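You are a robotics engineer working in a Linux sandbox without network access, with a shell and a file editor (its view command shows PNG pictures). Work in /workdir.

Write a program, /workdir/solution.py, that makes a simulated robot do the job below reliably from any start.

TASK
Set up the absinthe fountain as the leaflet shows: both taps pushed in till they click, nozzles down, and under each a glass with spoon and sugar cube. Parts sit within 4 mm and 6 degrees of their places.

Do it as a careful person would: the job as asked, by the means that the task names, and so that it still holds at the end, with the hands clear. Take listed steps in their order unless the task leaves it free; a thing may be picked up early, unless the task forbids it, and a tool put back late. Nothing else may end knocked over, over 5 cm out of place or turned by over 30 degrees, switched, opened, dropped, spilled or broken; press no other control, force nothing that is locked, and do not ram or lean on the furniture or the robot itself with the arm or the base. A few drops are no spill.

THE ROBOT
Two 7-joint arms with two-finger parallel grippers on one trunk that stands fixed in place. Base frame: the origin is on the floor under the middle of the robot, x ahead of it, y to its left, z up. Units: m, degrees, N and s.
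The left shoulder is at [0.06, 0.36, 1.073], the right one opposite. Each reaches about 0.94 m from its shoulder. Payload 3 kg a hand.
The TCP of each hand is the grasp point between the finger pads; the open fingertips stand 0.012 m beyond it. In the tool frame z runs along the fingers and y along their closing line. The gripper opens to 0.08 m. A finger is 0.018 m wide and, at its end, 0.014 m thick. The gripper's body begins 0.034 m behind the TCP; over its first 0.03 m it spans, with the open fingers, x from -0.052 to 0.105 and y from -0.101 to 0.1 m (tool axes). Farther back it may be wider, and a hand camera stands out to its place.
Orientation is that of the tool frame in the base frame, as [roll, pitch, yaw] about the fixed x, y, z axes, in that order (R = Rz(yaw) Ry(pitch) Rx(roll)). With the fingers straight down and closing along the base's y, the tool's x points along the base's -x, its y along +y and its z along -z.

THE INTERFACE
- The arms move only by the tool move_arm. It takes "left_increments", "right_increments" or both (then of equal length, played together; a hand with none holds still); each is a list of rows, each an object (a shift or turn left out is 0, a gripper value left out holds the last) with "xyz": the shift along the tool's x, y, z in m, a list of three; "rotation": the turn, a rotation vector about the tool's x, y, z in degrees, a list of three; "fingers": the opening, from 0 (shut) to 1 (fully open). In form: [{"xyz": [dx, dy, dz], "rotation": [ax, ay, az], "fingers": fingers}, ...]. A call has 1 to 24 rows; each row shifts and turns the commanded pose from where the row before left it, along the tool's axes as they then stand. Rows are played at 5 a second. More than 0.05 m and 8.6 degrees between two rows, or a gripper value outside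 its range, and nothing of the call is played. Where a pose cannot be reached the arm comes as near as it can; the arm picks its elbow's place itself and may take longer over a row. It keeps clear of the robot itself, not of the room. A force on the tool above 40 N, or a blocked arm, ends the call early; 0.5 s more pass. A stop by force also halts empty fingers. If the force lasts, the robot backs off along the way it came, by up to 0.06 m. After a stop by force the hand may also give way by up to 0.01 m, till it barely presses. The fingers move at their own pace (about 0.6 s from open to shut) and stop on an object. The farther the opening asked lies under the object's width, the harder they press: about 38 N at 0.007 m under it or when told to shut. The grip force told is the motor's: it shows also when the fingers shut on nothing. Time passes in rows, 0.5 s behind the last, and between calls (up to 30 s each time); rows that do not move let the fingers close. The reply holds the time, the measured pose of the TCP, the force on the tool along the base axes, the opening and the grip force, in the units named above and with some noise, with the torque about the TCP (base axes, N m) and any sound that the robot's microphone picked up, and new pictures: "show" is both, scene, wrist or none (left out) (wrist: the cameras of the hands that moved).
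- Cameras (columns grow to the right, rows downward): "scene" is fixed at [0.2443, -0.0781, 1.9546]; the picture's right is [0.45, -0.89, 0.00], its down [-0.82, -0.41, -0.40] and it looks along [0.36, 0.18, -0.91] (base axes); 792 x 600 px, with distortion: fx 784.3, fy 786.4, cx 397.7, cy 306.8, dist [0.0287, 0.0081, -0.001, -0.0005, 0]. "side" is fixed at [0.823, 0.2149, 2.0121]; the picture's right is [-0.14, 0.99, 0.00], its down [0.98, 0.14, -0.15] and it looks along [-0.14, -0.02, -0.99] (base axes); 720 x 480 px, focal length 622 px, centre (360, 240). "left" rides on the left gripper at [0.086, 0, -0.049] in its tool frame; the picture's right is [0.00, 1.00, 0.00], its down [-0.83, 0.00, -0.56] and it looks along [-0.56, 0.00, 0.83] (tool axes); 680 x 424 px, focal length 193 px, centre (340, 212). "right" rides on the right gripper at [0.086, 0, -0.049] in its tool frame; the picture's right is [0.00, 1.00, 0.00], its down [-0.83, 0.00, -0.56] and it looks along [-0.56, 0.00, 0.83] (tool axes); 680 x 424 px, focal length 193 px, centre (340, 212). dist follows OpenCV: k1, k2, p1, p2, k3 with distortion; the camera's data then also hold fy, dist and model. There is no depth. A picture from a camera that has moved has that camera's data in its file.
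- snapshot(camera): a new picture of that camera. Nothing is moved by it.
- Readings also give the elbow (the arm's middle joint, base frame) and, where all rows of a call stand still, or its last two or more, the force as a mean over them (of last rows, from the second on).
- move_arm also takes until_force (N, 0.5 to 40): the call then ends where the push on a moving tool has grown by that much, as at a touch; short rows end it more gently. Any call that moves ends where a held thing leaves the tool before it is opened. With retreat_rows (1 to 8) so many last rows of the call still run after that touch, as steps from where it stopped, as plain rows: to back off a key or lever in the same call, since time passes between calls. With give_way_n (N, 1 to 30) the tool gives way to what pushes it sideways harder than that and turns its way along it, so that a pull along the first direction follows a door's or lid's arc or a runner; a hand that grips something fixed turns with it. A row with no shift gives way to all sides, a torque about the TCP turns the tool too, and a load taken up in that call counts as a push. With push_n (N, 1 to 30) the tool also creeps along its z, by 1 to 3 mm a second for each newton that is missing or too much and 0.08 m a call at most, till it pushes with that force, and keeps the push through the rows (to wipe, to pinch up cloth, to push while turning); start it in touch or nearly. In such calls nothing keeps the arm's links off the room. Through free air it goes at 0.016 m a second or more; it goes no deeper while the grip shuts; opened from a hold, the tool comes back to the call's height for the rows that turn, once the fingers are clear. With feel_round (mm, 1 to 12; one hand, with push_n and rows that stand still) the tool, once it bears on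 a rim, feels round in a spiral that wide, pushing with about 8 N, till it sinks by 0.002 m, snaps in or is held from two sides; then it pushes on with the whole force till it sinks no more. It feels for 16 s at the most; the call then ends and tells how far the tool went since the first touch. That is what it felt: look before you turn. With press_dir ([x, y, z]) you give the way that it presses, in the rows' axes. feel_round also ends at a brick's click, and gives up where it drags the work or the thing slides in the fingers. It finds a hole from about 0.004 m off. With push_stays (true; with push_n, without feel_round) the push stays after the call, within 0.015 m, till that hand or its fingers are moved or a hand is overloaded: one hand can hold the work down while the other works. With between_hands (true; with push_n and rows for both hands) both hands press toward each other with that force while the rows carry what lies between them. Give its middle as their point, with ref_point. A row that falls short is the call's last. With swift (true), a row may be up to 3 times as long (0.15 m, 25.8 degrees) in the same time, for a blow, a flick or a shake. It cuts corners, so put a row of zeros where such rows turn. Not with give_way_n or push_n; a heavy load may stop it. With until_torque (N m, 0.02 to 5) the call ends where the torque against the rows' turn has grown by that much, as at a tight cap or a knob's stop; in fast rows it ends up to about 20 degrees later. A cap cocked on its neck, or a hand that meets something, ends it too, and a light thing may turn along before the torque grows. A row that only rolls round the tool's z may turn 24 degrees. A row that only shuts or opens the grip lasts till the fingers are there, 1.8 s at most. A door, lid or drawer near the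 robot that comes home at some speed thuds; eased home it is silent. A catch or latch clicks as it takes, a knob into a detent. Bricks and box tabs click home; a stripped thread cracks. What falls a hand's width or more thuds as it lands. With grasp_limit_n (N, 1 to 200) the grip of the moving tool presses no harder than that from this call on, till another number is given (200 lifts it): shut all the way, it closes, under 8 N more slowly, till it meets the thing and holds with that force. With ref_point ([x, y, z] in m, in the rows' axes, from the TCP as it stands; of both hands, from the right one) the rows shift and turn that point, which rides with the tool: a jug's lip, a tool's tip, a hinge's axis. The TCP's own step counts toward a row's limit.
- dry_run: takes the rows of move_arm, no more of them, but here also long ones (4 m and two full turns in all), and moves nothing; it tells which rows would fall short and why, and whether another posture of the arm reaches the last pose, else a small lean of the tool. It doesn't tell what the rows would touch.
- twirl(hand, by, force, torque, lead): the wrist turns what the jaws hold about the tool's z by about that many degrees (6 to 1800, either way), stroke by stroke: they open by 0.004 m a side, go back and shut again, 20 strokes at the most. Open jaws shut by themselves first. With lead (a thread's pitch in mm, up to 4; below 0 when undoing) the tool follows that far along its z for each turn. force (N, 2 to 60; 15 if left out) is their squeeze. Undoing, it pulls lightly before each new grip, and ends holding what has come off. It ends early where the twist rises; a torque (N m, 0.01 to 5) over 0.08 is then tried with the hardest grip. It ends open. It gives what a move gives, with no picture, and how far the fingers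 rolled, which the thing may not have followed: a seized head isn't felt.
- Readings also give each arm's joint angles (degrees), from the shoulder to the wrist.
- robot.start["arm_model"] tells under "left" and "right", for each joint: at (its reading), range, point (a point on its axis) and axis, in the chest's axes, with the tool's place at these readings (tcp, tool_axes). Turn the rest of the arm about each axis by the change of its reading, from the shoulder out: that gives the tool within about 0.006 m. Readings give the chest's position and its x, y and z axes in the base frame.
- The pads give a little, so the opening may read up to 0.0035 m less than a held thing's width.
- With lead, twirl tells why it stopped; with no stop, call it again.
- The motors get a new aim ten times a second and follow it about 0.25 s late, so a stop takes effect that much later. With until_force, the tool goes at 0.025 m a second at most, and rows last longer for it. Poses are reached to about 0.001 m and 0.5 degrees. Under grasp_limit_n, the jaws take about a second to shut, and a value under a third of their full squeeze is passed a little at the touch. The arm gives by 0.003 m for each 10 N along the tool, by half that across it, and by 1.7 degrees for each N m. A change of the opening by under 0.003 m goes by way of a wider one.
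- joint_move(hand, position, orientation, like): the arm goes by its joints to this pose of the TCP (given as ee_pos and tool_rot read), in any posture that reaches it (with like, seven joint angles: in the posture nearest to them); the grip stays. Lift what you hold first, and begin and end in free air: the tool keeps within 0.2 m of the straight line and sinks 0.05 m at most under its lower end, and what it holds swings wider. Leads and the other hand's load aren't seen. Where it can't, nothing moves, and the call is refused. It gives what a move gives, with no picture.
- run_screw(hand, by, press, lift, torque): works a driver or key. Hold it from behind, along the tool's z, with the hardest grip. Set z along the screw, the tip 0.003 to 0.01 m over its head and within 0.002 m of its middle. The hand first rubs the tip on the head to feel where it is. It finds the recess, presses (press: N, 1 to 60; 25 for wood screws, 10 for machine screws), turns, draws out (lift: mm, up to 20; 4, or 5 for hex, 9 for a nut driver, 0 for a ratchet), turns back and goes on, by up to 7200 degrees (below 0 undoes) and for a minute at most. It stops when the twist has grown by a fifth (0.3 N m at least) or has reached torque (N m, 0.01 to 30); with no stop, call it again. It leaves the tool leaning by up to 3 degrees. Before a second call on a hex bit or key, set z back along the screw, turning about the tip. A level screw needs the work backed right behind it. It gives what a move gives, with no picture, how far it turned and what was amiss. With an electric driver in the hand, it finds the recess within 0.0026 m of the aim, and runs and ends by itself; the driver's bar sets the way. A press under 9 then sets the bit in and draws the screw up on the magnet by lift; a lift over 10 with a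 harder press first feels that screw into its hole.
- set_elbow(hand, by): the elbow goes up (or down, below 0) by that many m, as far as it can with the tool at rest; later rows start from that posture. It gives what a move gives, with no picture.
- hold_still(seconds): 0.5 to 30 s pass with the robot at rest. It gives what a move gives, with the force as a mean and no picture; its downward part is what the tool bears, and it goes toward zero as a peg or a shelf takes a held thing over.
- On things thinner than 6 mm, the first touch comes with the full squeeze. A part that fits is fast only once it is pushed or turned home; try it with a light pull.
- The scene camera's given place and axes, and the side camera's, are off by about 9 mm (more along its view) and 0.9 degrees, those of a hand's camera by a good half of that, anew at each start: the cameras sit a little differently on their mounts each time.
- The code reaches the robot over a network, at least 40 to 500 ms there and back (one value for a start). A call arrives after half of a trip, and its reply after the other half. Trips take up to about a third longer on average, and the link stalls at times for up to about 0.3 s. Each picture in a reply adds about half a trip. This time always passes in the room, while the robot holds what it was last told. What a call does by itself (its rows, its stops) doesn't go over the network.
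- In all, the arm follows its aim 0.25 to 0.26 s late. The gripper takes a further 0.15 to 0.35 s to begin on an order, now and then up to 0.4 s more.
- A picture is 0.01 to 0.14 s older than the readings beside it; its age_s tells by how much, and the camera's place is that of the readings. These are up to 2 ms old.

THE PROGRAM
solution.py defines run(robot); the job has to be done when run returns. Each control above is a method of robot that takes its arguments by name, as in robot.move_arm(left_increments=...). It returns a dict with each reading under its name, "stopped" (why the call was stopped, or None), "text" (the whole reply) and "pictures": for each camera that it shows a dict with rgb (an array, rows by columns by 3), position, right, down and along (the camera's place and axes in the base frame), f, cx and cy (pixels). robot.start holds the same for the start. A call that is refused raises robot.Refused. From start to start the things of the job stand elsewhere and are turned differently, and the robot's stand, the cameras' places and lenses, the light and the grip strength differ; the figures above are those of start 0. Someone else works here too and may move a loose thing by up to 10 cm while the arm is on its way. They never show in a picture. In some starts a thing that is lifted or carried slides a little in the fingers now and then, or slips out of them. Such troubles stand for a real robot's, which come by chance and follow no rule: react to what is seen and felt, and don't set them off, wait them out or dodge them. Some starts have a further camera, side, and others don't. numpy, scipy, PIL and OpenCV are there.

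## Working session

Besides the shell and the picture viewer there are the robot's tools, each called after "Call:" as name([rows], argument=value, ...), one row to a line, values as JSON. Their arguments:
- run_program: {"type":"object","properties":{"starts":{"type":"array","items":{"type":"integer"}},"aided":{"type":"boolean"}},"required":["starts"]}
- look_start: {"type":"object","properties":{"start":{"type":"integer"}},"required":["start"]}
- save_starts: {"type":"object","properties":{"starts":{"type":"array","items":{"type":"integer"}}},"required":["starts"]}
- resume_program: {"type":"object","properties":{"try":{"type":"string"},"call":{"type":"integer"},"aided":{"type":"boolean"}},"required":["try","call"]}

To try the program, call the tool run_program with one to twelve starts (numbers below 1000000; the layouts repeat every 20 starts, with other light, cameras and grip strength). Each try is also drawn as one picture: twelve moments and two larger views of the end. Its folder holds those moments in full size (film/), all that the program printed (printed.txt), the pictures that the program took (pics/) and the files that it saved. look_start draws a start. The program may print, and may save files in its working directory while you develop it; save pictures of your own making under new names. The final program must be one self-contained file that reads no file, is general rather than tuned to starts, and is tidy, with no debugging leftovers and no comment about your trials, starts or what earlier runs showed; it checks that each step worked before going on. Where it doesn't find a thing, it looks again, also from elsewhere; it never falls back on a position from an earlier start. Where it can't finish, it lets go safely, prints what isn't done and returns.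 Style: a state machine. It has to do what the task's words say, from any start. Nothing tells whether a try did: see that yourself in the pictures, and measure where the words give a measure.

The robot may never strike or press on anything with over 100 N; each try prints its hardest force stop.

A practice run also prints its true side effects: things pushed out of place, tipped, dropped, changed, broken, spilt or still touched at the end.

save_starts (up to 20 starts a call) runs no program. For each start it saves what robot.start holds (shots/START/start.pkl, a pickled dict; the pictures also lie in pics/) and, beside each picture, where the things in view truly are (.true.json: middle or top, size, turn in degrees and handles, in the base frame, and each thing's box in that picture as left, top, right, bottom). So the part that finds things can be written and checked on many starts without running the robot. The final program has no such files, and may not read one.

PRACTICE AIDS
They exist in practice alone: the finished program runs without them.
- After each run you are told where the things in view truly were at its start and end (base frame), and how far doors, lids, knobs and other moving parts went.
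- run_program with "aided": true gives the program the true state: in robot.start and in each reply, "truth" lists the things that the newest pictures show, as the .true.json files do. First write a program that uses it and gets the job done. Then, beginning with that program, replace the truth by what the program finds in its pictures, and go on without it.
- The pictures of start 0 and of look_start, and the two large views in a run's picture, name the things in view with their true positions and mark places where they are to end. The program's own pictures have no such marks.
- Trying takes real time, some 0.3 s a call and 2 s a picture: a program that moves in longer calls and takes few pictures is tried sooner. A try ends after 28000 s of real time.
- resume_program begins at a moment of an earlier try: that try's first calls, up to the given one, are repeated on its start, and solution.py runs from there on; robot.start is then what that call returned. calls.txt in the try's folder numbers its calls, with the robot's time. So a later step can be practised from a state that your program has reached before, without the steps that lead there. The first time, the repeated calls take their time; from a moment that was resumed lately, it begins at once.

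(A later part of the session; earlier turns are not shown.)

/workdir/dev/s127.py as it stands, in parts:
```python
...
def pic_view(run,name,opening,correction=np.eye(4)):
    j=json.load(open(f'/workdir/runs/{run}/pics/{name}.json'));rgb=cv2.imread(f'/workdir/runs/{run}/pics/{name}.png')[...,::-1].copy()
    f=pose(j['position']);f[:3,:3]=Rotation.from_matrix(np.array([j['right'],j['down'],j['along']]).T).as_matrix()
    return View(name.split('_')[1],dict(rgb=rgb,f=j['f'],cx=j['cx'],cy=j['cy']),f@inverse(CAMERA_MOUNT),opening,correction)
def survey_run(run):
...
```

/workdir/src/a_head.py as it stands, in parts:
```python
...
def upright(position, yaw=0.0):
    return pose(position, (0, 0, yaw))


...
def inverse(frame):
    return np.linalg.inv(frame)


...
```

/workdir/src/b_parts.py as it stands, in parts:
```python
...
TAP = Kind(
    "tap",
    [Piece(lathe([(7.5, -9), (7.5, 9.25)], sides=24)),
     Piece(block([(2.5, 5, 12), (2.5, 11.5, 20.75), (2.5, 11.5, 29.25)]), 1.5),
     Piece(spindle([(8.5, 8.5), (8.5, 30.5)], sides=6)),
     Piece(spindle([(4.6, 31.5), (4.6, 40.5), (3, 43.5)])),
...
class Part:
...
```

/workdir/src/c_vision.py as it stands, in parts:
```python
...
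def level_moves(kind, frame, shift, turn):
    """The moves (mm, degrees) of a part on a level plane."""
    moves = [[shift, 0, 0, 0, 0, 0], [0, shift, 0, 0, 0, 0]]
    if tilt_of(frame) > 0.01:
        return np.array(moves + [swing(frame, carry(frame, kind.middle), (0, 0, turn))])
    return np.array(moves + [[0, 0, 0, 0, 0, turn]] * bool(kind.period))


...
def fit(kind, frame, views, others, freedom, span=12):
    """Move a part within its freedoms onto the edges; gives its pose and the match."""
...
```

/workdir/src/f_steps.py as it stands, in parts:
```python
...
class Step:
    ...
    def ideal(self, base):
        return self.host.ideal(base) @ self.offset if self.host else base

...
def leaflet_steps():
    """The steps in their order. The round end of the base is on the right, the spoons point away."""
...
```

```bash
cd /workdir; cat src/c_vision.py; cat src/g_hand.py
```

```text
# ---------------------------------------------------------------- seeing

CAMERA_MOUNT = np.array([[0, -0.8272, -0.5619, 0.0861],
                         [1, 0, 0, 0],
                         [0, -0.5619, 0.8272, -0.0495],
                         [0, 0, 0, 1]])
CAMERA_MOUNT[:3, :3] = Rotation.from_matrix(CAMERA_MOUNT[:3, :3]).as_matrix()


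def sample(image, pixels):
    """Bilinear samples of an image at an array of (column, row) positions."""
    flat = pixels.reshape(-1, 2).astype(np.float32)
    padded = np.pad(flat, ((0, -len(flat) % 256 + 256), (0, 0))).reshape(-1, 256, 2)
    values = cv2.remap(image, padded, None, cv2.INTER_LINEAR, borderMode=cv2.BORDER_REPLICATE)
    return values.reshape(-1, *image.shape[2:])[:len(flat)].reshape(pixels.shape[:-1] + image.shape[2:])


class View:
    """One picture of a hand camera, with the place of the camera and of the hand."""

    def __init__(self, hand, picture, tool, opening, correction, load=None):
        self.hand, self.rgb, self.tool, self.opening, self.load = hand, picture["rgb"], tool, opening, load
        self.focal = picture["f"]
        self.centre = np.array([picture["cx"], picture["cy"]]) - 0.5
        self.frame = tool @ CAMERA_MOUNT @ correction
        colour = self.colour
        shade = colour.mean(2, keepdims=True)
        stressed = shade + 2 * (colour - shade)
        light = cv2.GaussianBlur(shade, (0, 0), 5)[..., None] + 25
        self.slopes = [cv2.Sobel(stressed, cv2.CV_32F, *order, scale=0.125) / light for order in ((1, 0), (0, 1))]

    @property
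    def eye(self):
        return self.frame[:3, 3]

    @property
    def colour(self):
        return cv2.GaussianBlur(self.rgb.astype(np.float32), (0, 0), 0.6)

    def showing(self, other):
        """This view with the edges of another picture of the same camera."""
        view = copy.copy(self)
        view.slopes = other.slopes
        return view

    def moved_to(self, tool):
        """The same camera on the hand at another pose, to tell what it would see."""
        view, change = copy.copy(self), tool @ inverse(self.tool)
        view.tool, view.frame = tool, change @ self.frame
        view.load = self.load and Part(self.load.kind, change @ self.load.frame)
        return view

    @cached_property
    def open_sight(self):
        """A picture that is 0 where the hand itself is in the way, else 1."""
        height, width = self.rgb.shape[:2]
        pixels = np.stack(np.meshgrid(np.arange(1.5, width, 4), np.arange(1.5, height, 4)), -1)
        hidden = self.hidden(self.eye + self.rays(pixels.reshape(-1, 2)), []).reshape(pixels.shape[:2])
        return cv2.resize(np.float32(~ndimage.binary_dilation(hidden)), (width, height))

    @cached_property
    def tints(self):
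        """How well each pixel fits each tint, from 0 to 255, taking the table as grey."""
        shade = self.colour.mean(2)
        hues = self.colour / (shade[..., None] + 5)
        bright = (shade > np.percentile(shade, 60)) & (shade < 250) & (self.open_sight > 0.5)
        red, green, blue = np.moveaxis(hues / np.median(hues[bright], axis=0), -1, 0)
        contrast = np.log((shade + 10) / (cv2.medianBlur(shade.astype(np.uint8), 41) + 10.0))
        found = {"brass": (green - blue - 0.2) * 4, "green": (green - red - 0.05) * 6, "wood": (red - blue - 0.2) * 5,
                 "pale": (contrast - 0.05) * 5, "dark": (-contrast - 0.1) * 4}
        return {name: np.uint8(255 * np.clip(image, 0, 1)) for name, image in found.items()}

    def grain(self):
        """The products of the slopes, averaged over the colours."""
        u, v = self.slopes
        return [cv2.transform(product, np.full((1, 3), 1 / 3)) for product in (u * u, u * v, v * v)]

    @cached_property
    def edge_field(self):
        """For each pixel: how much an edge stands out there, times the cosine and sine of twice its normal's angle."""
        uu, uv, vv = self.grain()
        strength = np.sqrt(uu + vv) + 1e-6
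        doubled = np.dstack([uu - vv, 2 * uv]) * (self.open_sight / strength / (strength + 0.04))[..., None]
        return cv2.GaussianBlur(doubled, (0, 0), 1.5) - cv2.GaussianBlur(doubled, (0, 0), 6)

    def project(self, points):
        """Pixels of points, and whether they lie in the picture."""
        local = (points - self.eye) @ self.frame[:3, :3]
        pixels = self.centre + self.focal * local[..., :2] / np.maximum(local[..., 2:], 1e-3)
        limit = np.array(self.rgb.shape[1::-1]) - 4
        return pixels, (local[..., 2] > 0.01) & (pixels > 3).all(-1) & (pixels < limit).all(-1)

    def rays(self, pixels):
        local = np.c_[(pixels - self.centre) / self.focal, np.ones(len(pixels))]
        return unit(local @ self.frame[:3, :3].T)

    def fingers(self):
        return [Part(FINGER, self.tool @ upright((0, 0, 0), yaw) @ pose((0, self.opening / 2, 0))) for yaw in (0, 180)]

    def hidden(self, points, others):
        """Which points are behind other parts, the fingers or the gripper's body."""
        local = carry(inverse(self.tool), points)
        eye = carry(inverse(self.tool), self.eye)
        hidden = (local[:, 2] - eye[2]) < 0.17 * (eye[0] - local[:, 0])
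        sight = unit(points - self.eye)
        for part in self.fingers() + list(others):
            middle = carry(part.frame, part.kind.middle) - self.eye
            near = ~hidden & (np.linalg.norm(np.cross(sight, middle), axis=1) < part.kind.reach + 2 * MM)
            if near.any():
                back = inverse(part.frame)
                margin = 1.2 * MM if part.kind is FINGER else 0.3 * MM
                hidden[near] = part.kind.covers(carry(back, points[near]), carry(back, self.eye), margin)
        return hidden

    def edge_strength(self, pixels, normals):
        """The change of colour across an edge with these normals, less that along it."""
        gx, gy = (sample(slope, pixels) for slope in self.slopes)
        nx, ny = normals[..., :1], normals[..., 1:]
        across = np.sqrt(((gx * nx + gy * ny) ** 2).mean(-1))
        along = np.sqrt(((gx * ny - gy * nx) ** 2).mean(-1))
        return np.maximum(across - along, 0)


class Edges:
    """The outline of a part in some views, and the edges of the pictures on both sides of it."""

    STEP = 0.5

    def __init__(self, kind, frame, views, others, span):
        self.offsets = np.arange(-span, span + self.STEP / 2, self.STEP)
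        found = [self.in_view(kind, frame, view, others) for view in views]
        self.strength, self.motion, self.weights = (np.concatenate(column) for column in zip(*found))
        self.votes = self.strength / (self.strength + 0.04)

    def in_view(self, kind, frame, view, others):
        points, steps, weights = kind.outline(carry(inverse(frame), view.eye))
        points, steps = carry(frame, points), steps @ frame[:3, :3].T
        pixels, inside = view.project(points)
        along = view.project(points + steps)[0] - pixels
        lengths = np.linalg.norm(along, axis=1)
        keep = np.flatnonzero(inside)
        stride = max(1, int(1.5 / np.median(lengths[keep]))) if len(keep) else 1
        keep = keep[::stride]
        load = [view.load] if view.load and view.load.kind is not kind else []
        keep = keep[~view.hidden(points[keep], [*others, *load])]
        points, pixels = points[keep], pixels[keep]
        normals = unit(along[keep])[:, ::-1] * (1, -1)
        strength = view.edge_strength(pixels[:, None] + self.offsets[:, None] * normals[:, None], normals[:, None])
        depth = (points - view.eye) @ view.frame[:3, 2]
        slant = np.einsum("ij,ij->i", normals, pixels - view.centre)
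        by_shift = (np.c_[view.focal * normals, -slant] / depth[:, None]) @ view.frame[:3, :3].T
        by_turn = np.radians(np.cross(points - frame[:3, 3], by_shift))
        return strength, np.c_[by_shift * MM, by_turn], weights[keep] * np.minimum(lengths[keep], 4) * stride

    def support(self, moves):
        """How well the pictures bear out the outline after each of these moves (mm, degrees)."""
        if len(moves) > 500:
            return np.concatenate([self.support(some) for some in np.array_split(moves, len(moves) // 400 + 1)])
        index = np.rint((moves @ self.motion.T - self.offsets[0]) / self.STEP).astype(int)
        votes = self.votes[np.arange(len(self.votes)), np.clip(index, 0, len(self.offsets) - 1)]
        return np.where((index >= 0) & (index < len(self.offsets)), votes, self.votes.mean()) @ self.weights

    def match(self):
        """From 0 to 1: how much more edge there is on the outline than beside it."""
        on = self.votes[:, np.abs(self.offsets) <= 0.5].max(1)
        beside = self.votes[:, np.abs(self.offsets) >= 2.5].mean(1)
        return (on - beside) @ self.weights / (self.weights.sum() + 15)

    def peaks(self, expected, width):
        """The offset of the likeliest edge at each sample, and the trust in it."""
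        middle = self.strength[:, 1:-1]
        tops = (middle >= self.strength[:, :-2]) & (middle > self.strength[:, 2:])
        nearness = np.exp(-0.5 * ((self.offsets[1:-1] - expected[:, None]) / width) ** 2)
        merit = tops * self.votes[:, 1:-1] * nearness
        rows, best = np.arange(len(merit)), merit.argmax(1)
        before, top, after = (self.strength[rows, best + k] for k in range(3))
        fraction = np.clip(0.5 * (before - after) / np.minimum(before - 2 * top + after, -1e-9), -0.5, 0.5)
        return self.offsets[best + 1] + self.STEP * fraction, merit[rows, best] * self.weights

    def settle(self, freedom, start):
        """The move, as shares of the freedoms, that lays the outline on the nearest edges."""
        motion, shares = self.motion @ freedom.T, start
        for width in (1.5, 1.2, 1.0, 0.8, 0.8):
            offsets, trust = self.peaks(motion @ shares, width)
            information = motion.T @ (trust[:, None] * motion) + 2 * np.eye(len(shares))
            shares = np.linalg.solve(information, motion.T @ (trust * offsets) + 2 * start)
        return shares


def swing(frame, point, turn):
    """The move (mm, degrees) that turns a pose about a point."""
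    return np.r_[np.cross(np.radians(turn), frame[:3, 3] - point) / MM, turn]


def level_moves(kind, frame, shift, turn):
    """The moves (mm, degrees) of a part on a level plane."""
    moves = [[shift, 0, 0, 0, 0, 0], [0, shift, 0, 0, 0, 0]]
    if tilt_of(frame) > 0.01:
        return np.array(moves + [swing(frame, carry(frame, kind.middle), (0, 0, turn))])
    return np.array(moves + [[0, 0, 0, 0, 0, turn]] * bool(kind.period))


def all_moves(kind, frame, shift, turn):
    """The moves of a part that may rest in any way."""
    axes = frame[:3, :3].T[:3 if kind.period else 2]
    swings = [swing(frame, carry(frame, kind.middle), turn * axis) for axis in axes]
    return np.vstack([np.diag((shift, shift, 3, 0, 0, 0))[:3], swings])


def fit(kind, frame, views, others, freedom, span=12):
    """Move a part within its freedoms onto the edges; gives its pose and the match."""
    def moved(frame, shares):
        move = shares @ freedom
        return nudged(frame, move[:3] * MM, move[3:])

    edges = Edges(kind, frame, views, others, span)
    if edges.weights.sum() < 10:
        return frame, 0.0
    trials = np.array(list(itertools.product(np.linspace(-1, 1, 7 if len(freedom) < 5 else 5), repeat=len(freedom))))
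    best = trials[np.argmax(edges.support(trials @ freedom) * (1 - 0.02 * (trials ** 2).sum(1)))]
    frame = moved(frame, best)
    for _ in range(2):
        edges = Edges(kind, frame, views, others, 5)
        if edges.weights.sum() < 10:
            return frame, 0.0
        frame = moved(frame, edges.settle(freedom, np.zeros(len(freedom))))
    return frame, Edges(kind, frame, views, others, 5).match()


def held_pose(first, later):
    """The held part's pose in the tool frame, by how its edges have slid from a first picture to later ones."""
    kind, frame, tool = first.load.kind, first.load.frame, first.tool
    across, closing, along, grip = tool[:3].T
    rolls = {TAP: [swing(frame, frame[:3, 3], 12 * frame[:3, 0])], GLOBE: [swing(frame, grip, 4 * frame[:3, 2])],
             GLASS: [swing(frame, grip, 4 * np.cross(closing, frame[:3, 2]))]}
    freedom = np.array([np.r_[6 * across, 0, 0, 0], np.r_[6 * along, 0, 0, 0], swing(frame, grip, 5 * closing),
                        *rolls.get(kind, [])])
    edges = Edges(kind, frame, [first], [], 3)
    pattern = edges.votes - edges.votes.mean(1, keepdims=True)
    votes = np.mean([Edges(kind, frame, [first.showing(view)], [], 23).votes for view in later], axis=0)
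    likeness = np.einsum("ijk,ik->ij", sliding_window_view(votes, pattern.shape[1], 1), pattern)
    edges.votes = ndimage.gaussian_filter1d(likeness, 0.7) / ((pattern ** 2).sum(1) @ edges.weights + 1e-6)
    edges.offsets = np.linspace(-20, 20, likeness.shape[1])
    best = np.zeros(len(freedom))
    for size in (1, 0.3, 0.1):
        trials = best + size * np.array(list(itertools.product(np.linspace(-1, 1, 7), repeat=len(freedom))))
        best = trials[np.argmax(edges.support(trials @ freedom) - 0.03 * (trials ** 2).sum(1))]
    move = best @ freedom
    slid, unmoved = edges.support(np.array([move, 0 * move]))
    return inverse(tool) @ (nudged(frame, move[:3] * MM, move[3:]) if slid > unmoved + 0.25 else frame)


# ---------------------------------------------------------------- driving a hand

class Setback(Exception):
    """A step did not go as planned."""


class Hand:
    """One arm of the robot with its gripper and camera. Moves start from the measured pose."""

    def __init__(self, robot, name, readings):
        self.robot, self.name, self.readings = robot, name, readings
        chest = pose(readings["chest position"])
        chest[:3, :3] = np.transpose(readings["chest axes"])
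        self.arm = Arm(readings["arm_model"][name], chest)
        self.correction = np.eye(4)
        self.load, self.held = None, np.eye(4)      # the part in the fingers, and its pose in the tool frame
        self.sounds = []

    def reading(self, name):
        return np.array(self.readings[f"{self.name}_{name}"], float)

    @property
    def tool(self):
        frame = pose(self.reading("ee_pos"))
        frame[:3, :3] = Rotation.from_euler("xyz", self.reading("tool_rot"), degrees=True).as_matrix()
        return frame

    @property
    def joints(self):
        return self.reading("joint angles")

    @property
    def width(self):
        return float(self.reading("grip_width"))

    def balls(self):
        return self.arm.all_balls(self.joints[None], hand_balls(self.width))[0]

    def bearing(self, frame):
        """The tool's pose at which the held part has a pose."""
        return frame @ inverse(self.held)

    def call(self, control, **arguments):
        reply = getattr(self.robot, control)(**arguments)
        self.readings.update(reply)
        self.sounds += [line for line in reply["text"].splitlines() if line.startswith("heard")]
        return reply

    def play(self, rows, **options):
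        """Play rows in as few calls as may be; gives the reason if they were stopped."""
        for index in range(0, len(rows), 24):
            reply = self.call("move_arm", **{f"{self.name}_increments": rows[index:index + 24]}, **options)
            if reply["stopped"] or "leant on" in reply["text"]:
                return reply["stopped"] or "the arm leant on something"
        return None

    def rows(self, waypoints, stride):
        path = dense([self.tool, *waypoints], stride, min(7.5, 400 * stride))
        return [{"xyz": step[:3, 3].tolist(),
                 "rotation": Rotation.from_matrix(step[:3, :3]).as_rotvec(degrees=True).tolist()}
                for step in inverse(path[:-1]) @ path[1:]]

    def move(self, *waypoints, stride=0.025):
        """Move along straight lines through free air."""
        stopped = self.play(self.rows(waypoints, stride))
        distance, angle = gap(self.tool, waypoints[-1])
        if stopped or distance > 10 * MM or angle > 4:
            raise Setback(f"the {self.name} hand did not get through ({stopped or 'it fell short'})")

    def settle(self, goal, tolerance=0.35 * MM):
        """Take up what the arm has missed of a pose."""
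        for _ in range(4):
            distance, angle = gap(self.tool, goal)
            if distance < tolerance and angle < 0.3:
                return
            self.move(goal, stride=0.012)

    def feel(self, goal, force, stride):
        """Move toward a pose until the push has grown by the force; tells whether it did."""
        return bool(self.play(self.rows([goal], stride), until_force=force))

    def set_fingers(self, width, **options):
        self.play([{"fingers": float(np.clip(width / 0.08, 0, 1))}], **options)

    def take_posture(self, joints):
        """Go to a posture along a straight line of the joints, or else take the tool along the same curve."""
        for step in np.linspace(self.joints, joints, int(np.abs(joints - self.joints).max() / 45) + 2)[1:]:
            tool = self.arm.forward(step[None])[0][0]
            turn = Rotation.from_matrix(tool[:3, :3]).as_euler("xyz", degrees=True)
            try:
                reply = self.call("joint_move", hand=self.name, position=tool[:3, 3].tolist(),
                                  orientation=turn.tolist(), like=step.tolist())
            except self.robot.Refused:
                self.move(*self.arm.forward(np.linspace(self.joints, step, 6)[1:])[0])
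                continue
            if reply["stopped"]:
                raise Setback(f"the {self.name} arm was stopped ({reply['stopped']})")

    def look(self):
        reply = self.call("move_arm", **{f"{self.name}_increments": [{}]}, show="wrist")
        load = self.load and Part(self.load.kind, self.tool @ self.held)
        return View(self.name, reply["pictures"][self.name], self.tool, self.width, self.correction, load)


def vantages(hand, view, part, obstacles):
    """Free poses near a hand's own from which it would see most of a part, each unlike those before it."""
    directions = unit(np.array([step for step in itertools.product((-1, 0, 1), (-1, 0, 1), (0, 1)) if any(step)]))
    start, shifts = hand.tool, 0.04 * directions
    ways = shifted(np.tile(start, (len(shifts), 4, 1, 1)), shifts[:, None] * np.linspace(0.25, 1, 4)[:, None])
    body = hand_balls(hand.width)
    if hand.load:
        body = np.vstack([body, posed(hand.held, skin(hand.load.kind))])
    wanted = min(obstacles.clearance(posed(start, body)[None])[0] - 0.5 * MM, 8 * MM)
    _, through = hand.arm.follow(np.tile(hand.joints, (len(ways), 1)), ways.transpose(1, 0, 2, 3))
    free = (through & (obstacles.clearance(posed(ways, body)).min(1) > wanted)
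            & (hand.arm.spare_reach(ways[:, -1]) > 4 * MM))
    others = [other for other in obstacles.parts if other is not part]
    merits = {k: Edges(part.kind, part.frame, [view.moved_to(ways[k, -1])], others, 1).weights.sum()
              for k in np.flatnonzero(free)}
    chosen = []
    for k in sorted(merits, key=merits.get, reverse=True):
        if all(directions[k] @ directions[other] < 0.4 for other in chosen):
            chosen.append(k)
    return ways[chosen, -1]


def viewpoints(planner, point, count):
    """Hands and postures from which a point on the table is seen from several sides, high over loose things."""
    tools = np.array([tool_pose(point, azimuth, lean) @ pose((-0.05, 0, -height / np.cos(np.radians(lean))))
                      for azimuth in range(-120, 121, 30) for lean in (0, 20, 40) for height in (0.17, 0.22)])
    eyes = (tools @ CAMERA_MOUNT)[:, :3, 3]
    marks = point + np.array([(x, y, 0.02) for x in (-0.07, 0, 0.07) for y in (-0.07, 0, 0.07)])
    tall = [(part.kind, inverse(part.frame)) for part in planner.parts if part.placed]
    blind = np.array([np.any([kind.covers(carry(back, marks), carry(back, eye), 5 * MM)
                              for kind, back in tall] + [np.zeros(len(marks))], axis=0).mean() for eye in eyes])
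    options = []
    for name, arm in planner.arms.items():
        obstacles = planner.obstacles(name)
        joints, reached = arm.postures(tools)
        for k, seed in zip(*np.nonzero(reached & (arm.leeway(joints) > 8))):
            if obstacles.clearance(arm.all_balls(joints[k, seed][None], hand_balls(0.08)))[0] > 0.025:
                cost = (3 * blind[k] + 5 * np.linalg.norm(eyes[k] - point)
                        + np.abs(joints[k, seed, [2, 4, 6]]).sum() / 400
                        + 2 * np.linalg.norm(eyes[k, :2] - arm.shoulder[:2]))
                options.append((cost, name, k, joints[k, seed]))
    chosen = []
    while options and len(chosen) < count:
        chosen.append(min(options, key=lambda option: option[0]))
        options = [option for option in options if np.linalg.norm(eyes[option[2]] - eyes[chosen[-1][2]]) > 0.09]
    return sorted(((name, posture) for _, name, _, posture in chosen), key=lambda item: item[0])
```

```bash
cd /workdir; cat > /tmp/m132.py <<'EOF'
import cv2,numpy as np
R='runs/042_start132/pics/'
names=['558_left','563_left','574_left','585_left','594_left','596_left','626_left','641_left']
ims=[]
for n in names:
    im=cv2.imread(R+n+'.png')[150:350,240:440]
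    im=cv2.resize(im,None,fx=2,fy=2,interpolation=cv2.INTER_CUBIC)
    cv2.putText(im,n,(5,18),0,.6,(0,255,255),2);ims.append(im)
cv2.imwrite('/tmp/m132.png',np.vstack([np.hstack(ims[:4]),np.hstack(ims[4:])]))
EOF
python /tmp/m132.py; sed -n 500,560p runs/042_start132/calls.txt | tr '\n' ';'; cat src/f_steps.py
```

```text
500 1049.3 s move_arm;501 1050.5 s move_arm;502 1051.7 s move_arm;503 1053.5 s move_arm;504 1054.8 s move_arm;505 1056.8 s move_arm;506 1062.6 s move_arm;507 1064.1 s move_arm;508 1065.5 s move_arm;509 1067.8 s move_arm;510 1069.0 s move_arm;511 1071.0 s move_arm;512 1072.8 s move_arm;513 1074.0 s move_arm;514 1076.2 s move_arm;515 1077.5 s move_arm;516 1078.8 s move_arm;517 1080.0 s move_arm;518 1081.3 s move_arm;519 1082.5 s move_arm;520 1084.0 s move_arm;521 1085.2 s move_arm;522 1086.5 s move_arm;523 1087.7 s move_arm;524 1091.9 s move_arm;525 1094.1 s move_arm;526 1095.3 s move_arm;527 1096.5 s move_arm;528 1097.8 s move_arm;529 1099.0 s move_arm;530 1100.2 s move_arm;531 1101.7 s move_arm;532 1103.0 s move_arm;533 1104.3 s move_arm;534 1105.5 s move_arm;535 1111.3 s move_arm;536 1112.9 s move_arm;537 1115.2 s move_arm;538 1116.4 s move_arm;539 1118.6 s move_arm;540 1119.8 s move_arm;541 1121.8 s move_arm;542 1123.9 s joint_move;543 1126.5 s joint_move;544 1128.7 s joint_move;545 1129.9 s move_arm;546 1132.4 s joint_move;547 1133.7 s move_arm;548 1135.8 s joint_move;549 1137.6 s joint_move;550 1140.7 s joint_move;551 1143.0 s joint_move;552 1145.0 s move_arm;553 1148.2 s move_arm;554 1150.5 s joint_move;555 1152.9 s joint_move;556 1155.1 s joint_move;557 1157.2 s joint_move;558 1158.6 s move_arm;559 1160.8 s move_arm;560 1162.0 s move_arm;# ---------------------------------------------------------------- the steps of the leaflet

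@dataclass(eq=False)
class Step:
    """One part of the set-up.

    offset:  its pose in the frame of the step that bears it
    hover:   the shift, in its own frame, at which it is clear of that
    loose:   it only lies there, so nothing guides it to its place
    part:    the part that has been seen in this place
    tries:   how often it has been put there amiss
    """
    name: str
    kind: Kind
    host: object
    offset: np.ndarray
    hover: tuple
    loose: bool = False
    part: Part = None
    tries: int = 0

    def ideal(self, base):
        return self.host.ideal(base) @ self.offset if self.host else base

    def goal(self, base):
        frame = self.ideal(base)
        if self.host and self.host.part:
            on_host = self.host.part.frame @ self.offset
            frame = between(frame, on_host, 2)[0] if self.loose else on_host
        return Goal(frame, frame[:3, :3] @ self.hover * MM, self)


def leaflet_steps():
    """The steps in their order. The round end of the base is on the right, the spoons point away."""
    def above(height, x=0.0, yaw=0.0):
        return upright((x * MM, 0, height * MM), yaw)

    base = Step("base", BASE, None, np.eye(4), (0, 0, 8))
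    stem = Step("stem", STEM, base, above(16), (0, 0, 34))
    globe = Step("globe", GLOBE, stem, above(125), (0, 0, 30))
    basket = Step("basket", BASKET, globe, above(70), (0, 0, 75))
    lid = Step("lid", LID, basket, above(70), (0, 0, 20))
    glasses, spoons, cubes, taps = [], [], [], []
    for side, x, yaw in (("left", -RING, 0), ("right", RING, 180)):
        glasses.append(Step(f"{side} glass", GLASS, base, above(16, x, 90), (0, 0, 14)))
        spoons.append(Step(f"{side} spoon", SPOON, glasses[-1], above(99), (0, 0, 14), loose=True))
        cubes.append(Step(f"{side} cube", CUBE, spoons[-1], above(2), (0, 0, 12), loose=True))
        taps.append(Step(f"{side} tap", TAP, globe, above(SOCKET_HEIGHT, x, yaw), (-20, 0, 0)))
    return [base, stem, globe, basket, lid, *glasses, *spoons, *cubes, *taps]


class Planner:
    """Chooses the next move: straight to the leaflet's place if it can, else by way of a free spot."""

    def __init__(self, arms, parked, room, parts, steps):
        self.arms, self.parked, self.room, self.parts, self.steps = arms, parked, room, parts, steps
        self.base = next(part for part in parts if part.kind is BASE)
        self.failed, self.laid_out = [], []
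        self.homes = [Part(part.kind, part.frame) for part in parts
                      if part.kind in (SPOON, TAP) and part.position[2] > room.table + 0.01]

    def obstacles(self, hand, parts=None):
        other, = (balls for name, balls in self.parked.items() if name != hand)
        return Obstacles(self.room, self.parts if parts is None else parts, other)

    def loose(self, kind):
        return [part for part in self.parts if part.kind is kind and not part.placed]

    def occupant(self, kind, frame):
        """The part of a kind that is at about a pose, if any."""
        return next((part for part in self.parts if part.kind is kind and gap(part.frame, frame)[0] < 0.03), None)

    def scene_before(self, kind, base):
        """The parts as they will stand when the turn of a kind has come."""
        earlier = list(itertools.takewhile(lambda step: step.kind is not kind, self.steps))
        return ([Part(step.kind, step.ideal(base)) for step in earlier]
                + [part for part in self.parts if all(part.kind is not step.kind for step in earlier)])

    def direct(self, part, goal, parts=None):
        return plan_move(self.arms, part, goal, lambda hand: self.obstacles(hand, parts), self.failed)

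    def awkwardness(self, part, parts):
        """The cost of the easiest grasp of a part among others."""
        return min(pick_costs(arm, part, self.obstacles(hand, parts)).min() for hand, arm in self.arms.items())

    def roomy_spots(self, part, toward, parts, for_both, rest=np.eye(4)):
        """Goals on the table, turned like a pose and near it, at which one or both hands have room; the best first."""
        room = self.room
        frames = np.array([upright((x, y, room.table), yaw_of(toward))
                           for x in np.arange(room.front + 0.04, room.back - 0.04, 0.03)
                           for y in np.arange(room.right + 0.05, room.wall - 0.1, 0.03)])
        obstacles = Obstacles(room, parts).without(part).without_table()
        grip = GRASPS[part.kind.name][0].frame[2, 3]
        room_for_hand = np.array([[0, 0, grip, 0.025], [-0.02, 0, grip + 0.09, 0.07]])
        crowding = (Obstacles.FAR - obstacles.clearance(posed(frames, room_for_hand)[:, :, None])).sum(1)
        stretch = np.sort([np.linalg.norm(frames[:, :2, 3] - arm.shoulder[:2], axis=1)
                           for arm in self.arms.values()], axis=0)
        cost = (np.maximum(stretch[int(for_both)] - 0.72, 0) / 0.05 + crowding / 0.03
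                + 0.5 * (frames[:, 0, 3] < room.front + 0.06)
                + np.linalg.norm(frames[:, :2, 3] - toward[:2, 3], axis=1) * (1 if for_both else 4))
        rest = shifted(rest, carry(rest, part.kind.middle) * (-1, -1, 0))
        bodies = posed(frames @ rest, skin(part.kind))
        usable = ((obstacles.clearance(bodies + (0, 0, 0, 0.025 * (part.kind is SPOON))) > 0.015)
                  & ((bodies[..., :2].min(1) - (room.front, room.right)).min(1) > 0.04 * part.toppled)
                  & (np.linalg.norm(frames[:, :2, 3] - part.position[:2], axis=1) > 0.06))
        chosen = []
        for k in np.argsort(cost):
            if usable[k] and all(gap(frames[k], frames[other])[0] > 0.035 for other in chosen):
                chosen.append(k)
                yield Goal(frames[k] @ rest, np.array([0, 0, 0.014]), period=15 * part.toppled)

    def holder_spots(self, part, goal):
        """Goals for a spoon or a tap: the free places on its holder, and for a spoon the other glass."""
        homes = [home.frame for home in self.homes if home.kind is part.kind]
        glasses = [step.goal(self.base.frame).frame for step in self.due()
                   if step is not goal.step and step.kind is part.kind is SPOON]
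        vacant = [frame for frame in homes + glasses if not self.occupant(part.kind, frame)]
        if part.kind is TAP:
            return [Goal(frame @ upright((0, 0, 0), turn), np.array([0, 0, 0.026]))
                    for turn in (0, 30, -30, 60, -60, 90, -90) for frame in vacant]
        return [Goal(frame, np.array([0, 0, 0.014])) for frame in vacant]

    def lay_out(self, part):
        """A move that lays a toppled part down in the open in a new way, best on its side and top toward the robot.

        A spoon is left leaning on its edge, so that it sinks flat the right way up.
        """
        turn = np.copysign(90, roll_of(part.frame))
        sides = {TAP: [TAP.resting(82, 90), TAP.resting(82, -90)],
                 SPOON: [upright((0, 0, 0), 180 - turn) @ SPOON.resting(68, turn)]}.get(part.kind, [])
        as_it_lies = part.kind.resting(tilt_of(part.frame), np.degrees(np.arctan2(part.frame[2, 1], -part.frame[2, 0])))
        for rest, yaw in itertools.product(sides + [as_it_lies], (180, 110, 250, 0)):
            laid = upright((0, 0, 0), yaw) @ rest
            if any(other is part and gap(frame, laid)[1] < 30 for other, frame in self.laid_out):
                continue
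            spots = self.roomy_spots(part, upright(part.position, yaw), self.parts, True, raised(rest, 4 * MM))
            for spot in itertools.islice(spots, 2):
                plan = self.direct(part, replace(spot, period=360))
                if plan:
                    self.laid_out.append((part, spot.frame))
                    return plan
        return None

    def staged(self, part, goal, later):
        """The first of the moves that take a part to a goal; the rest must work in the later scene."""
        if not np.isfinite(self.awkwardness(part, self.parts)):
            return None
        if part.kind in (SPOON, TAP):
            spots = self.holder_spots(part, goal)
        else:
            spots = itertools.islice(self.roomy_spots(part, goal.frame, self.parts + later, True),
                                     5 if part.toppled else 12)
        found, rest = [], [other for other in later if other is not part]
        for spot in spots:
            first = self.direct(part, spot)
            second = first and self.direct(Part(part.kind, first.target), goal, rest)
            if second:
                found.append((first.cost + second.cost, first))
            if len(found) == 2:
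                break
        if found:
            return min(found, key=lambda item: item[0])[1]
        if part.toppled:
            return self.lay_out(part) if part.kind is not LID else None
        if part.kind in (SPOON, TAP) or self.awkwardness(part, later) < 0.8:
            return None
        spots = itertools.islice(self.roomy_spots(part, part.frame, self.parts + later, False), 12)
        return next(filter(None, (self.direct(part, spot) for spot in spots
                                  if self.awkwardness(Part(part.kind, spot.frame), rest) < 0.8)), None)

    def set_aside(self, part):
        """A move to a spot from which a part can go to its place when its turn has come."""
        step = next(step for step in self.steps if step.kind is part.kind and not step.part)
        later = self.parts if step in self.due() else self.scene_before(part.kind, self.base.frame)
        return self.staged(part, step.goal(self.base.frame), later)

    def make_room(self, part):
        """A move that takes a neighbour out of the way of the hand."""
        neighbours = [other for kind in (GLASS, STEM, GLOBE, BASKET, LID, CUBE) for other in self.loose(kind)
                      if other is not part and gap(part.frame, other.frame)[0] < 0.16]
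        neighbours.sort(key=lambda other: (self.awkwardness(part, [item for item in self.parts if item is not other]),
                                           gap(part.frame, other.frame)[0]))
        return next(filter(None, map(self.set_aside, neighbours)), None)

    @cached_property
    def working_poses(self):
        """For the spoons, cubes and taps: the tool poses, in the base's frame, that are clear of the fountain."""
        found, site = [], upright((self.room.front + 0.1, 0, self.room.table), -90)
        for step in self.steps[7:]:
            kind, frame = step.kind, step.ideal(site)
            tools = np.array([frame @ upright((0, 0, 0), turn) @ grasp.frame
                              for turn in range(0, 360, kind.period) for grasp in GRASPS[kind.name]])
            built = Obstacles(self.room, [part for part in self.scene_before(kind, site) if part not in self.parts])
            ways = np.stack(way_out(tools) + [shifted(tools, frame[:3, :3] @ step.hover * MM)], 1)
            free = built.clearance(posed(ways, hand_balls(GRASPS[kind.name][0].release))).min(1)
            found.append(inverse(site) @ ways[free > min(free.max() - MM, 4 * MM)][:, [0, -1]])
        return found

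    def spare_reach(self, sites):
        """The reach that the arms would have to spare where it is tightest, for each pose of the base."""
        spare = np.array([[arm.spare_reach(sites[:, None, None] @ tools).min(2).max(1) for arm in self.arms.values()]
                          for tools in self.working_poses])
        return spare.max(1).min(0)

    def base_stands_well(self):
        return abs(wrap(yaw_of(self.base.frame) + 90)) < 30 and self.spare_reach(self.base.frame[None])[0] > 15 * MM

    def resite_base(self):
        """A move that turns the base the leaflet's way and brings it within reach."""
        shifts = np.arange(-0.105, 0.106, 0.015)
        sites = np.array([upright(self.base.position + (x, y, 0), yaw)
                          for x in shifts for y in shifts for yaw in range(-114, -77, 6)])
        reach = self.spare_reach(sites)
        sites, reach = sites[reach > 18 * MM], reach[reach > 18 * MM]
        free = Obstacles(self.room, self.parts).without(self.base).without_table().clearance(posed(sites, skin(BASE)))
        cost = (np.maximum(0.04 - reach, 0) / 0.015 + (Obstacles.FAR - free) / 0.01
                + np.linalg.norm(sites[:, :3, 3] - self.base.position, axis=1) / 0.04 + np.abs(sites[:, 0, 0]) * 2)
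        plans = (self.direct(self.base, Goal(sites[k], np.array([0, 0, 8 * MM]), self.steps[0]))
                 for k in np.argsort(cost)[:60:3] if free[k] > 5 * MM)
        return next(filter(None, plans), None)

    def clear_ahead(self):
        """A move that takes a part away from where the fountain would shut it in."""
        for step in self.steps[5::2]:
            later = self.scene_before(step.kind, self.base.frame)
            for part in self.loose(step.kind):
                if self.awkwardness(part, later) > 2:
                    plan = self.set_aside(part) or self.make_room(part)
                    if plan:
                        return plan
        return None

    def due(self):
        """The open steps of the kind whose turn it is."""
        waiting = [step for step in self.steps if not step.part]
        return [step for step in waiting if step.kind is waiting[0].kind]

    def next_move(self):
        due = self.due()
        if due[0].kind is BASE:
            return self.resite_base()
        fallen = [part for part in self.parts
                  if part.toppled or part.kind is SPOON and part.position[2] < self.room.table + 0.01]
        plan = next(filter(None, map(self.set_aside, fallen)), None) or due[0].kind is STEM and self.clear_ahead()
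        if plan:
            return plan
        goals, parts = {step: step.goal(self.base.frame) for step in due}, self.loose(due[0].kind)
        occupants = {step: self.occupant(step.kind, goals[step].frame) for step in due}
        scenes = {step: [other for other in self.parts if other is not occupants[step]] for step in due}
        plans = {(part, step): self.direct(part, goals[step], scenes[step]) for part in parts for step in due}

        def cost(pair):
            return plans[pair].cost + 3 * plans[pair].makeshift if plans[pair] else 12

        for pairs in sorted((list(zip(order, due)) for order in itertools.permutations(parts)),
                            key=lambda pairs: sum(map(cost, pairs))):
            for part, step in sorted(pairs, key=cost, reverse=due[0].kind is SPOON):
                if occupants[step] not in (None, part):
                    continue
                plan = plans[part, step]
                if not plan or plan.makeshift:
                    plan = self.staged(part, goals[step], self.parts) or plan
                if plan:
                    return plan
        return next(filter(None, map(self.make_room, parts)), None)
```

View /tmp/m132.png

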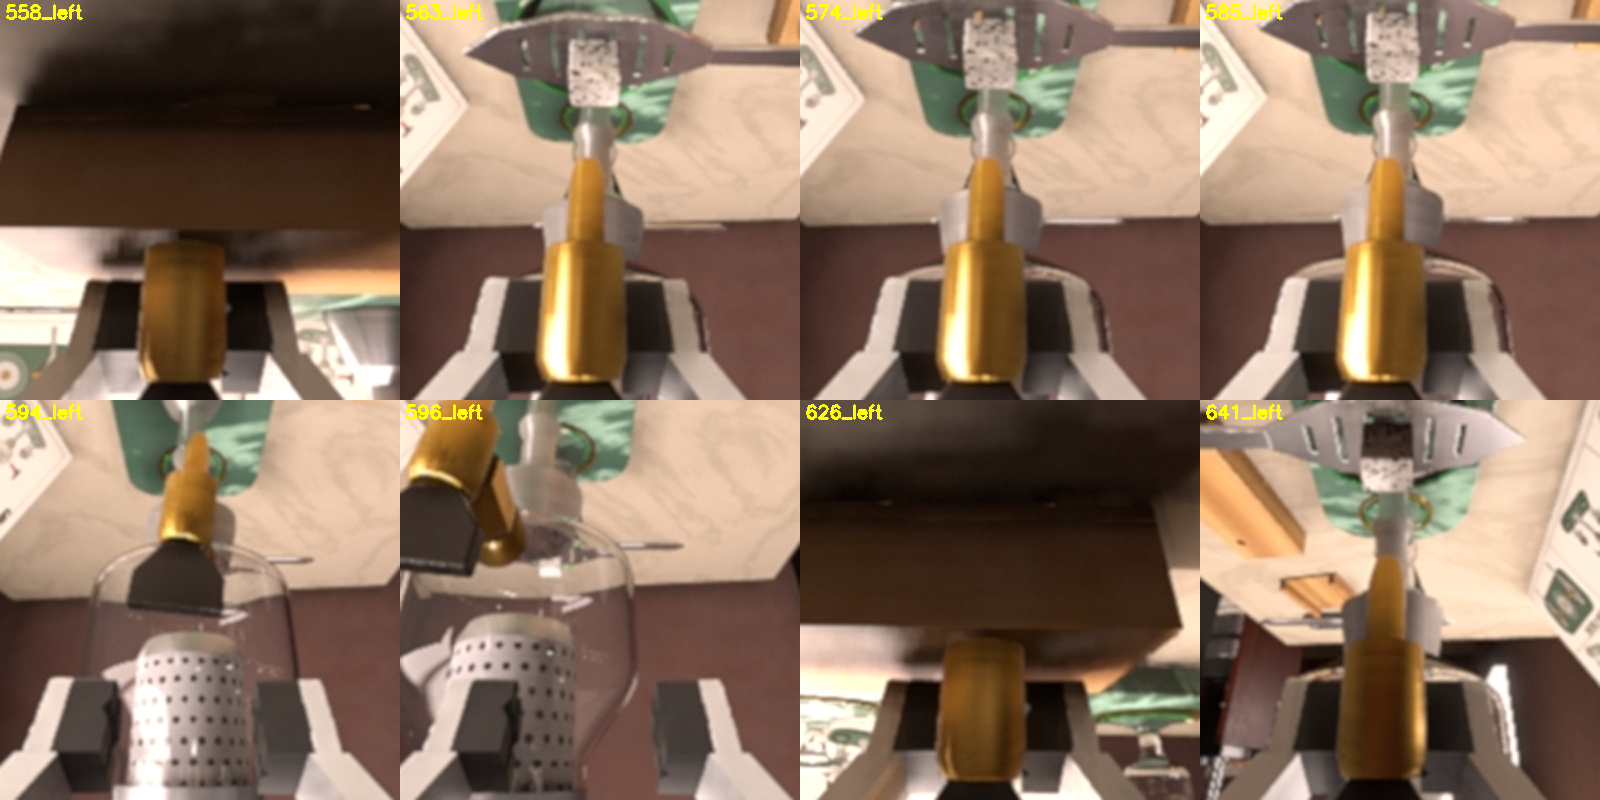

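```bash
cd /workdir; cat > /tmp/t132.py <<'EOF'
exec(open('/workdir/dev/s127.py').read())
run='042_start132'
C,room,P=survey_run(run)
S=leaflet_steps();base=upright((.793,.283,room.table),-96)
parts=[Part(s.kind,s.ideal(base),True) for s in S]
for idx,names in((-1,[('594_left',.03),('596_left',.03),('601_left',.03),('603_left',.03),('608_right',.08),('664_left',.03),('667_left',.03)]),(-2,[('649_left',.03),('651_left',.03),('658_left',.03),('661_left',.03)])):
  tap=parts[idx];others=[p for p in parts if p is not tap]
  V=[pic_view(run,n,o,C[n.split('_')[1]]) for n,o in names]
  fr=level_moves(TAP,tap.frame,4,6);fr[2]=np.r_[0,0,0,12*tap.frame[:3,0]]
  for lab,vs in [(n[0],[v]) for n,v in zip(names,V)]+[('first2',V[:2]),('all',V)]:
    f,m=fit(TAP,tap.frame,vs,others,fr)
    d=inverse(tap.frame)@f
    print(idx,lab,(d[:3,3]*1e3).round(1),Rotation.from_matrix(d[:3,:3]).as_rotvec(degrees=True).round(1),round(m,2))
EOF
python /tmp/t132.py; sed -n 560,611p runs/042_start132/calls.txt | tr '\n' ';'; grep -n "TAP\|tap" src/f_plan.py
```

```text
-1 594_left [ 0.  -0.5  0. ] [ 6.   0.1 -0. ] 0.39
-1 596_left [-1.1  0.1  0. ] [ 6.   0.1 -0. ] 0.34
-1 601_left [-0.2  0.2  0. ] [ 2.3  0.  -0. ] 0.25
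-1 603_left [-0.5  1.2  0. ] [-0.5 -0.  -0. ] 0.29
-1 608_right [-0.6  0.4  0. ] [ 5.2  0.1 -0. ] 0.38
-1 664_left [0.2 0.5 0. ] [6.2 0.1 0. ] 0.38
-1 667_left [-0.4  0.4  0. ] [ 6.7  0.1 -0. ] 0.38
-1 first2 [-0.6 -0.3  0. ] [ 6.3  0.1 -0. ] 0.36
-1 all [-0.4 -0.3  0. ] [ 6.4  0.1 -0. ] 0.35
-2 649_left [-0.4  1.   0. ] [ 0.3  0.  -0. ] 0.37
-2 651_left [-0.3  0.9  0. ] [ 0.3  0.  -0. ] 0.38
-2 658_left [ 0.1 -0.2  0. ] [-0.8 -0.  -0. ] 0.36
-2 661_left [-0.5 -0.1  0. ] [-0.8 -0.  -0. ] 0.36
-2 first2 [-0.3  1.   0. ] [0.3 0.  0. ] 0.38
-2 all [-0.3  0.9  0. ] [ 0.3  0.  -0. ] 0.37
560 1162.0 s move_arm;561 1164.3 s move_arm;562 1165.8 s move_arm;563 1168.6 s move_arm;564 1169.9 s move_arm;565 1171.2 s move_arm;566 1172.5 s move_arm;567 1173.8 s move_arm;568 1175.4 s move_arm;569 1176.6 s move_arm;570 1178.6 s move_arm;571 1184.7 s move_arm;572 1186.6 s move_arm;573 1187.8 s move_arm;574 1189.9 s move_arm;575 1191.1 s move_arm;576 1193.2 s move_arm;577 1195.0 s move_arm;578 1196.2 s move_arm;579 1198.3 s move_arm;580 1199.8 s move_arm;581 1201.0 s move_arm;582 1202.3 s move_arm;583 1203.6 s move_arm;584 1204.9 s move_arm;585 1206.4 s move_arm;586 1207.6 s move_arm;587 1208.8 s move_arm;588 1210.1 s move_arm;589 1216.0 s move_arm;590 1218.0 s move_arm;591 1220.3 s move_arm;592 1221.6 s move_arm;593 1223.7 s move_arm;594 1225.0 s move_arm;595 1227.1 s move_arm;596 1229.6 s joint_move;597 1231.8 s joint_move;598 1234.7 s joint_move;599 1237.6 s joint_move;600 1238.8 s move_arm;601 1241.1 s joint_move;602 1243.9 s joint_move;603 1245.2 s move_arm;604 1247.6 s joint_move;605 1249.5 s joint_move;606 1250.8 s move_arm;607 1253.1 s joint_move;608 1255.2 s joint_move;609 1256.5 s move_arm;610 1259.2 s joint_move;611 1261.3 s joint_move;88:    "tap": grasps_at(16, -8.5, 16, (0,),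 (10, 14, 18, 24, 30, 36, 44), liked_lean=24, play=16 * MM),
96:    "tap": grasps_across(22, 5, 6, (90, 270), (16, 28) + SLANTS + (105, 120, 135))
179:    return {BASE: 0.008, TAP: 0.03}.get(kind, 0.024)
```

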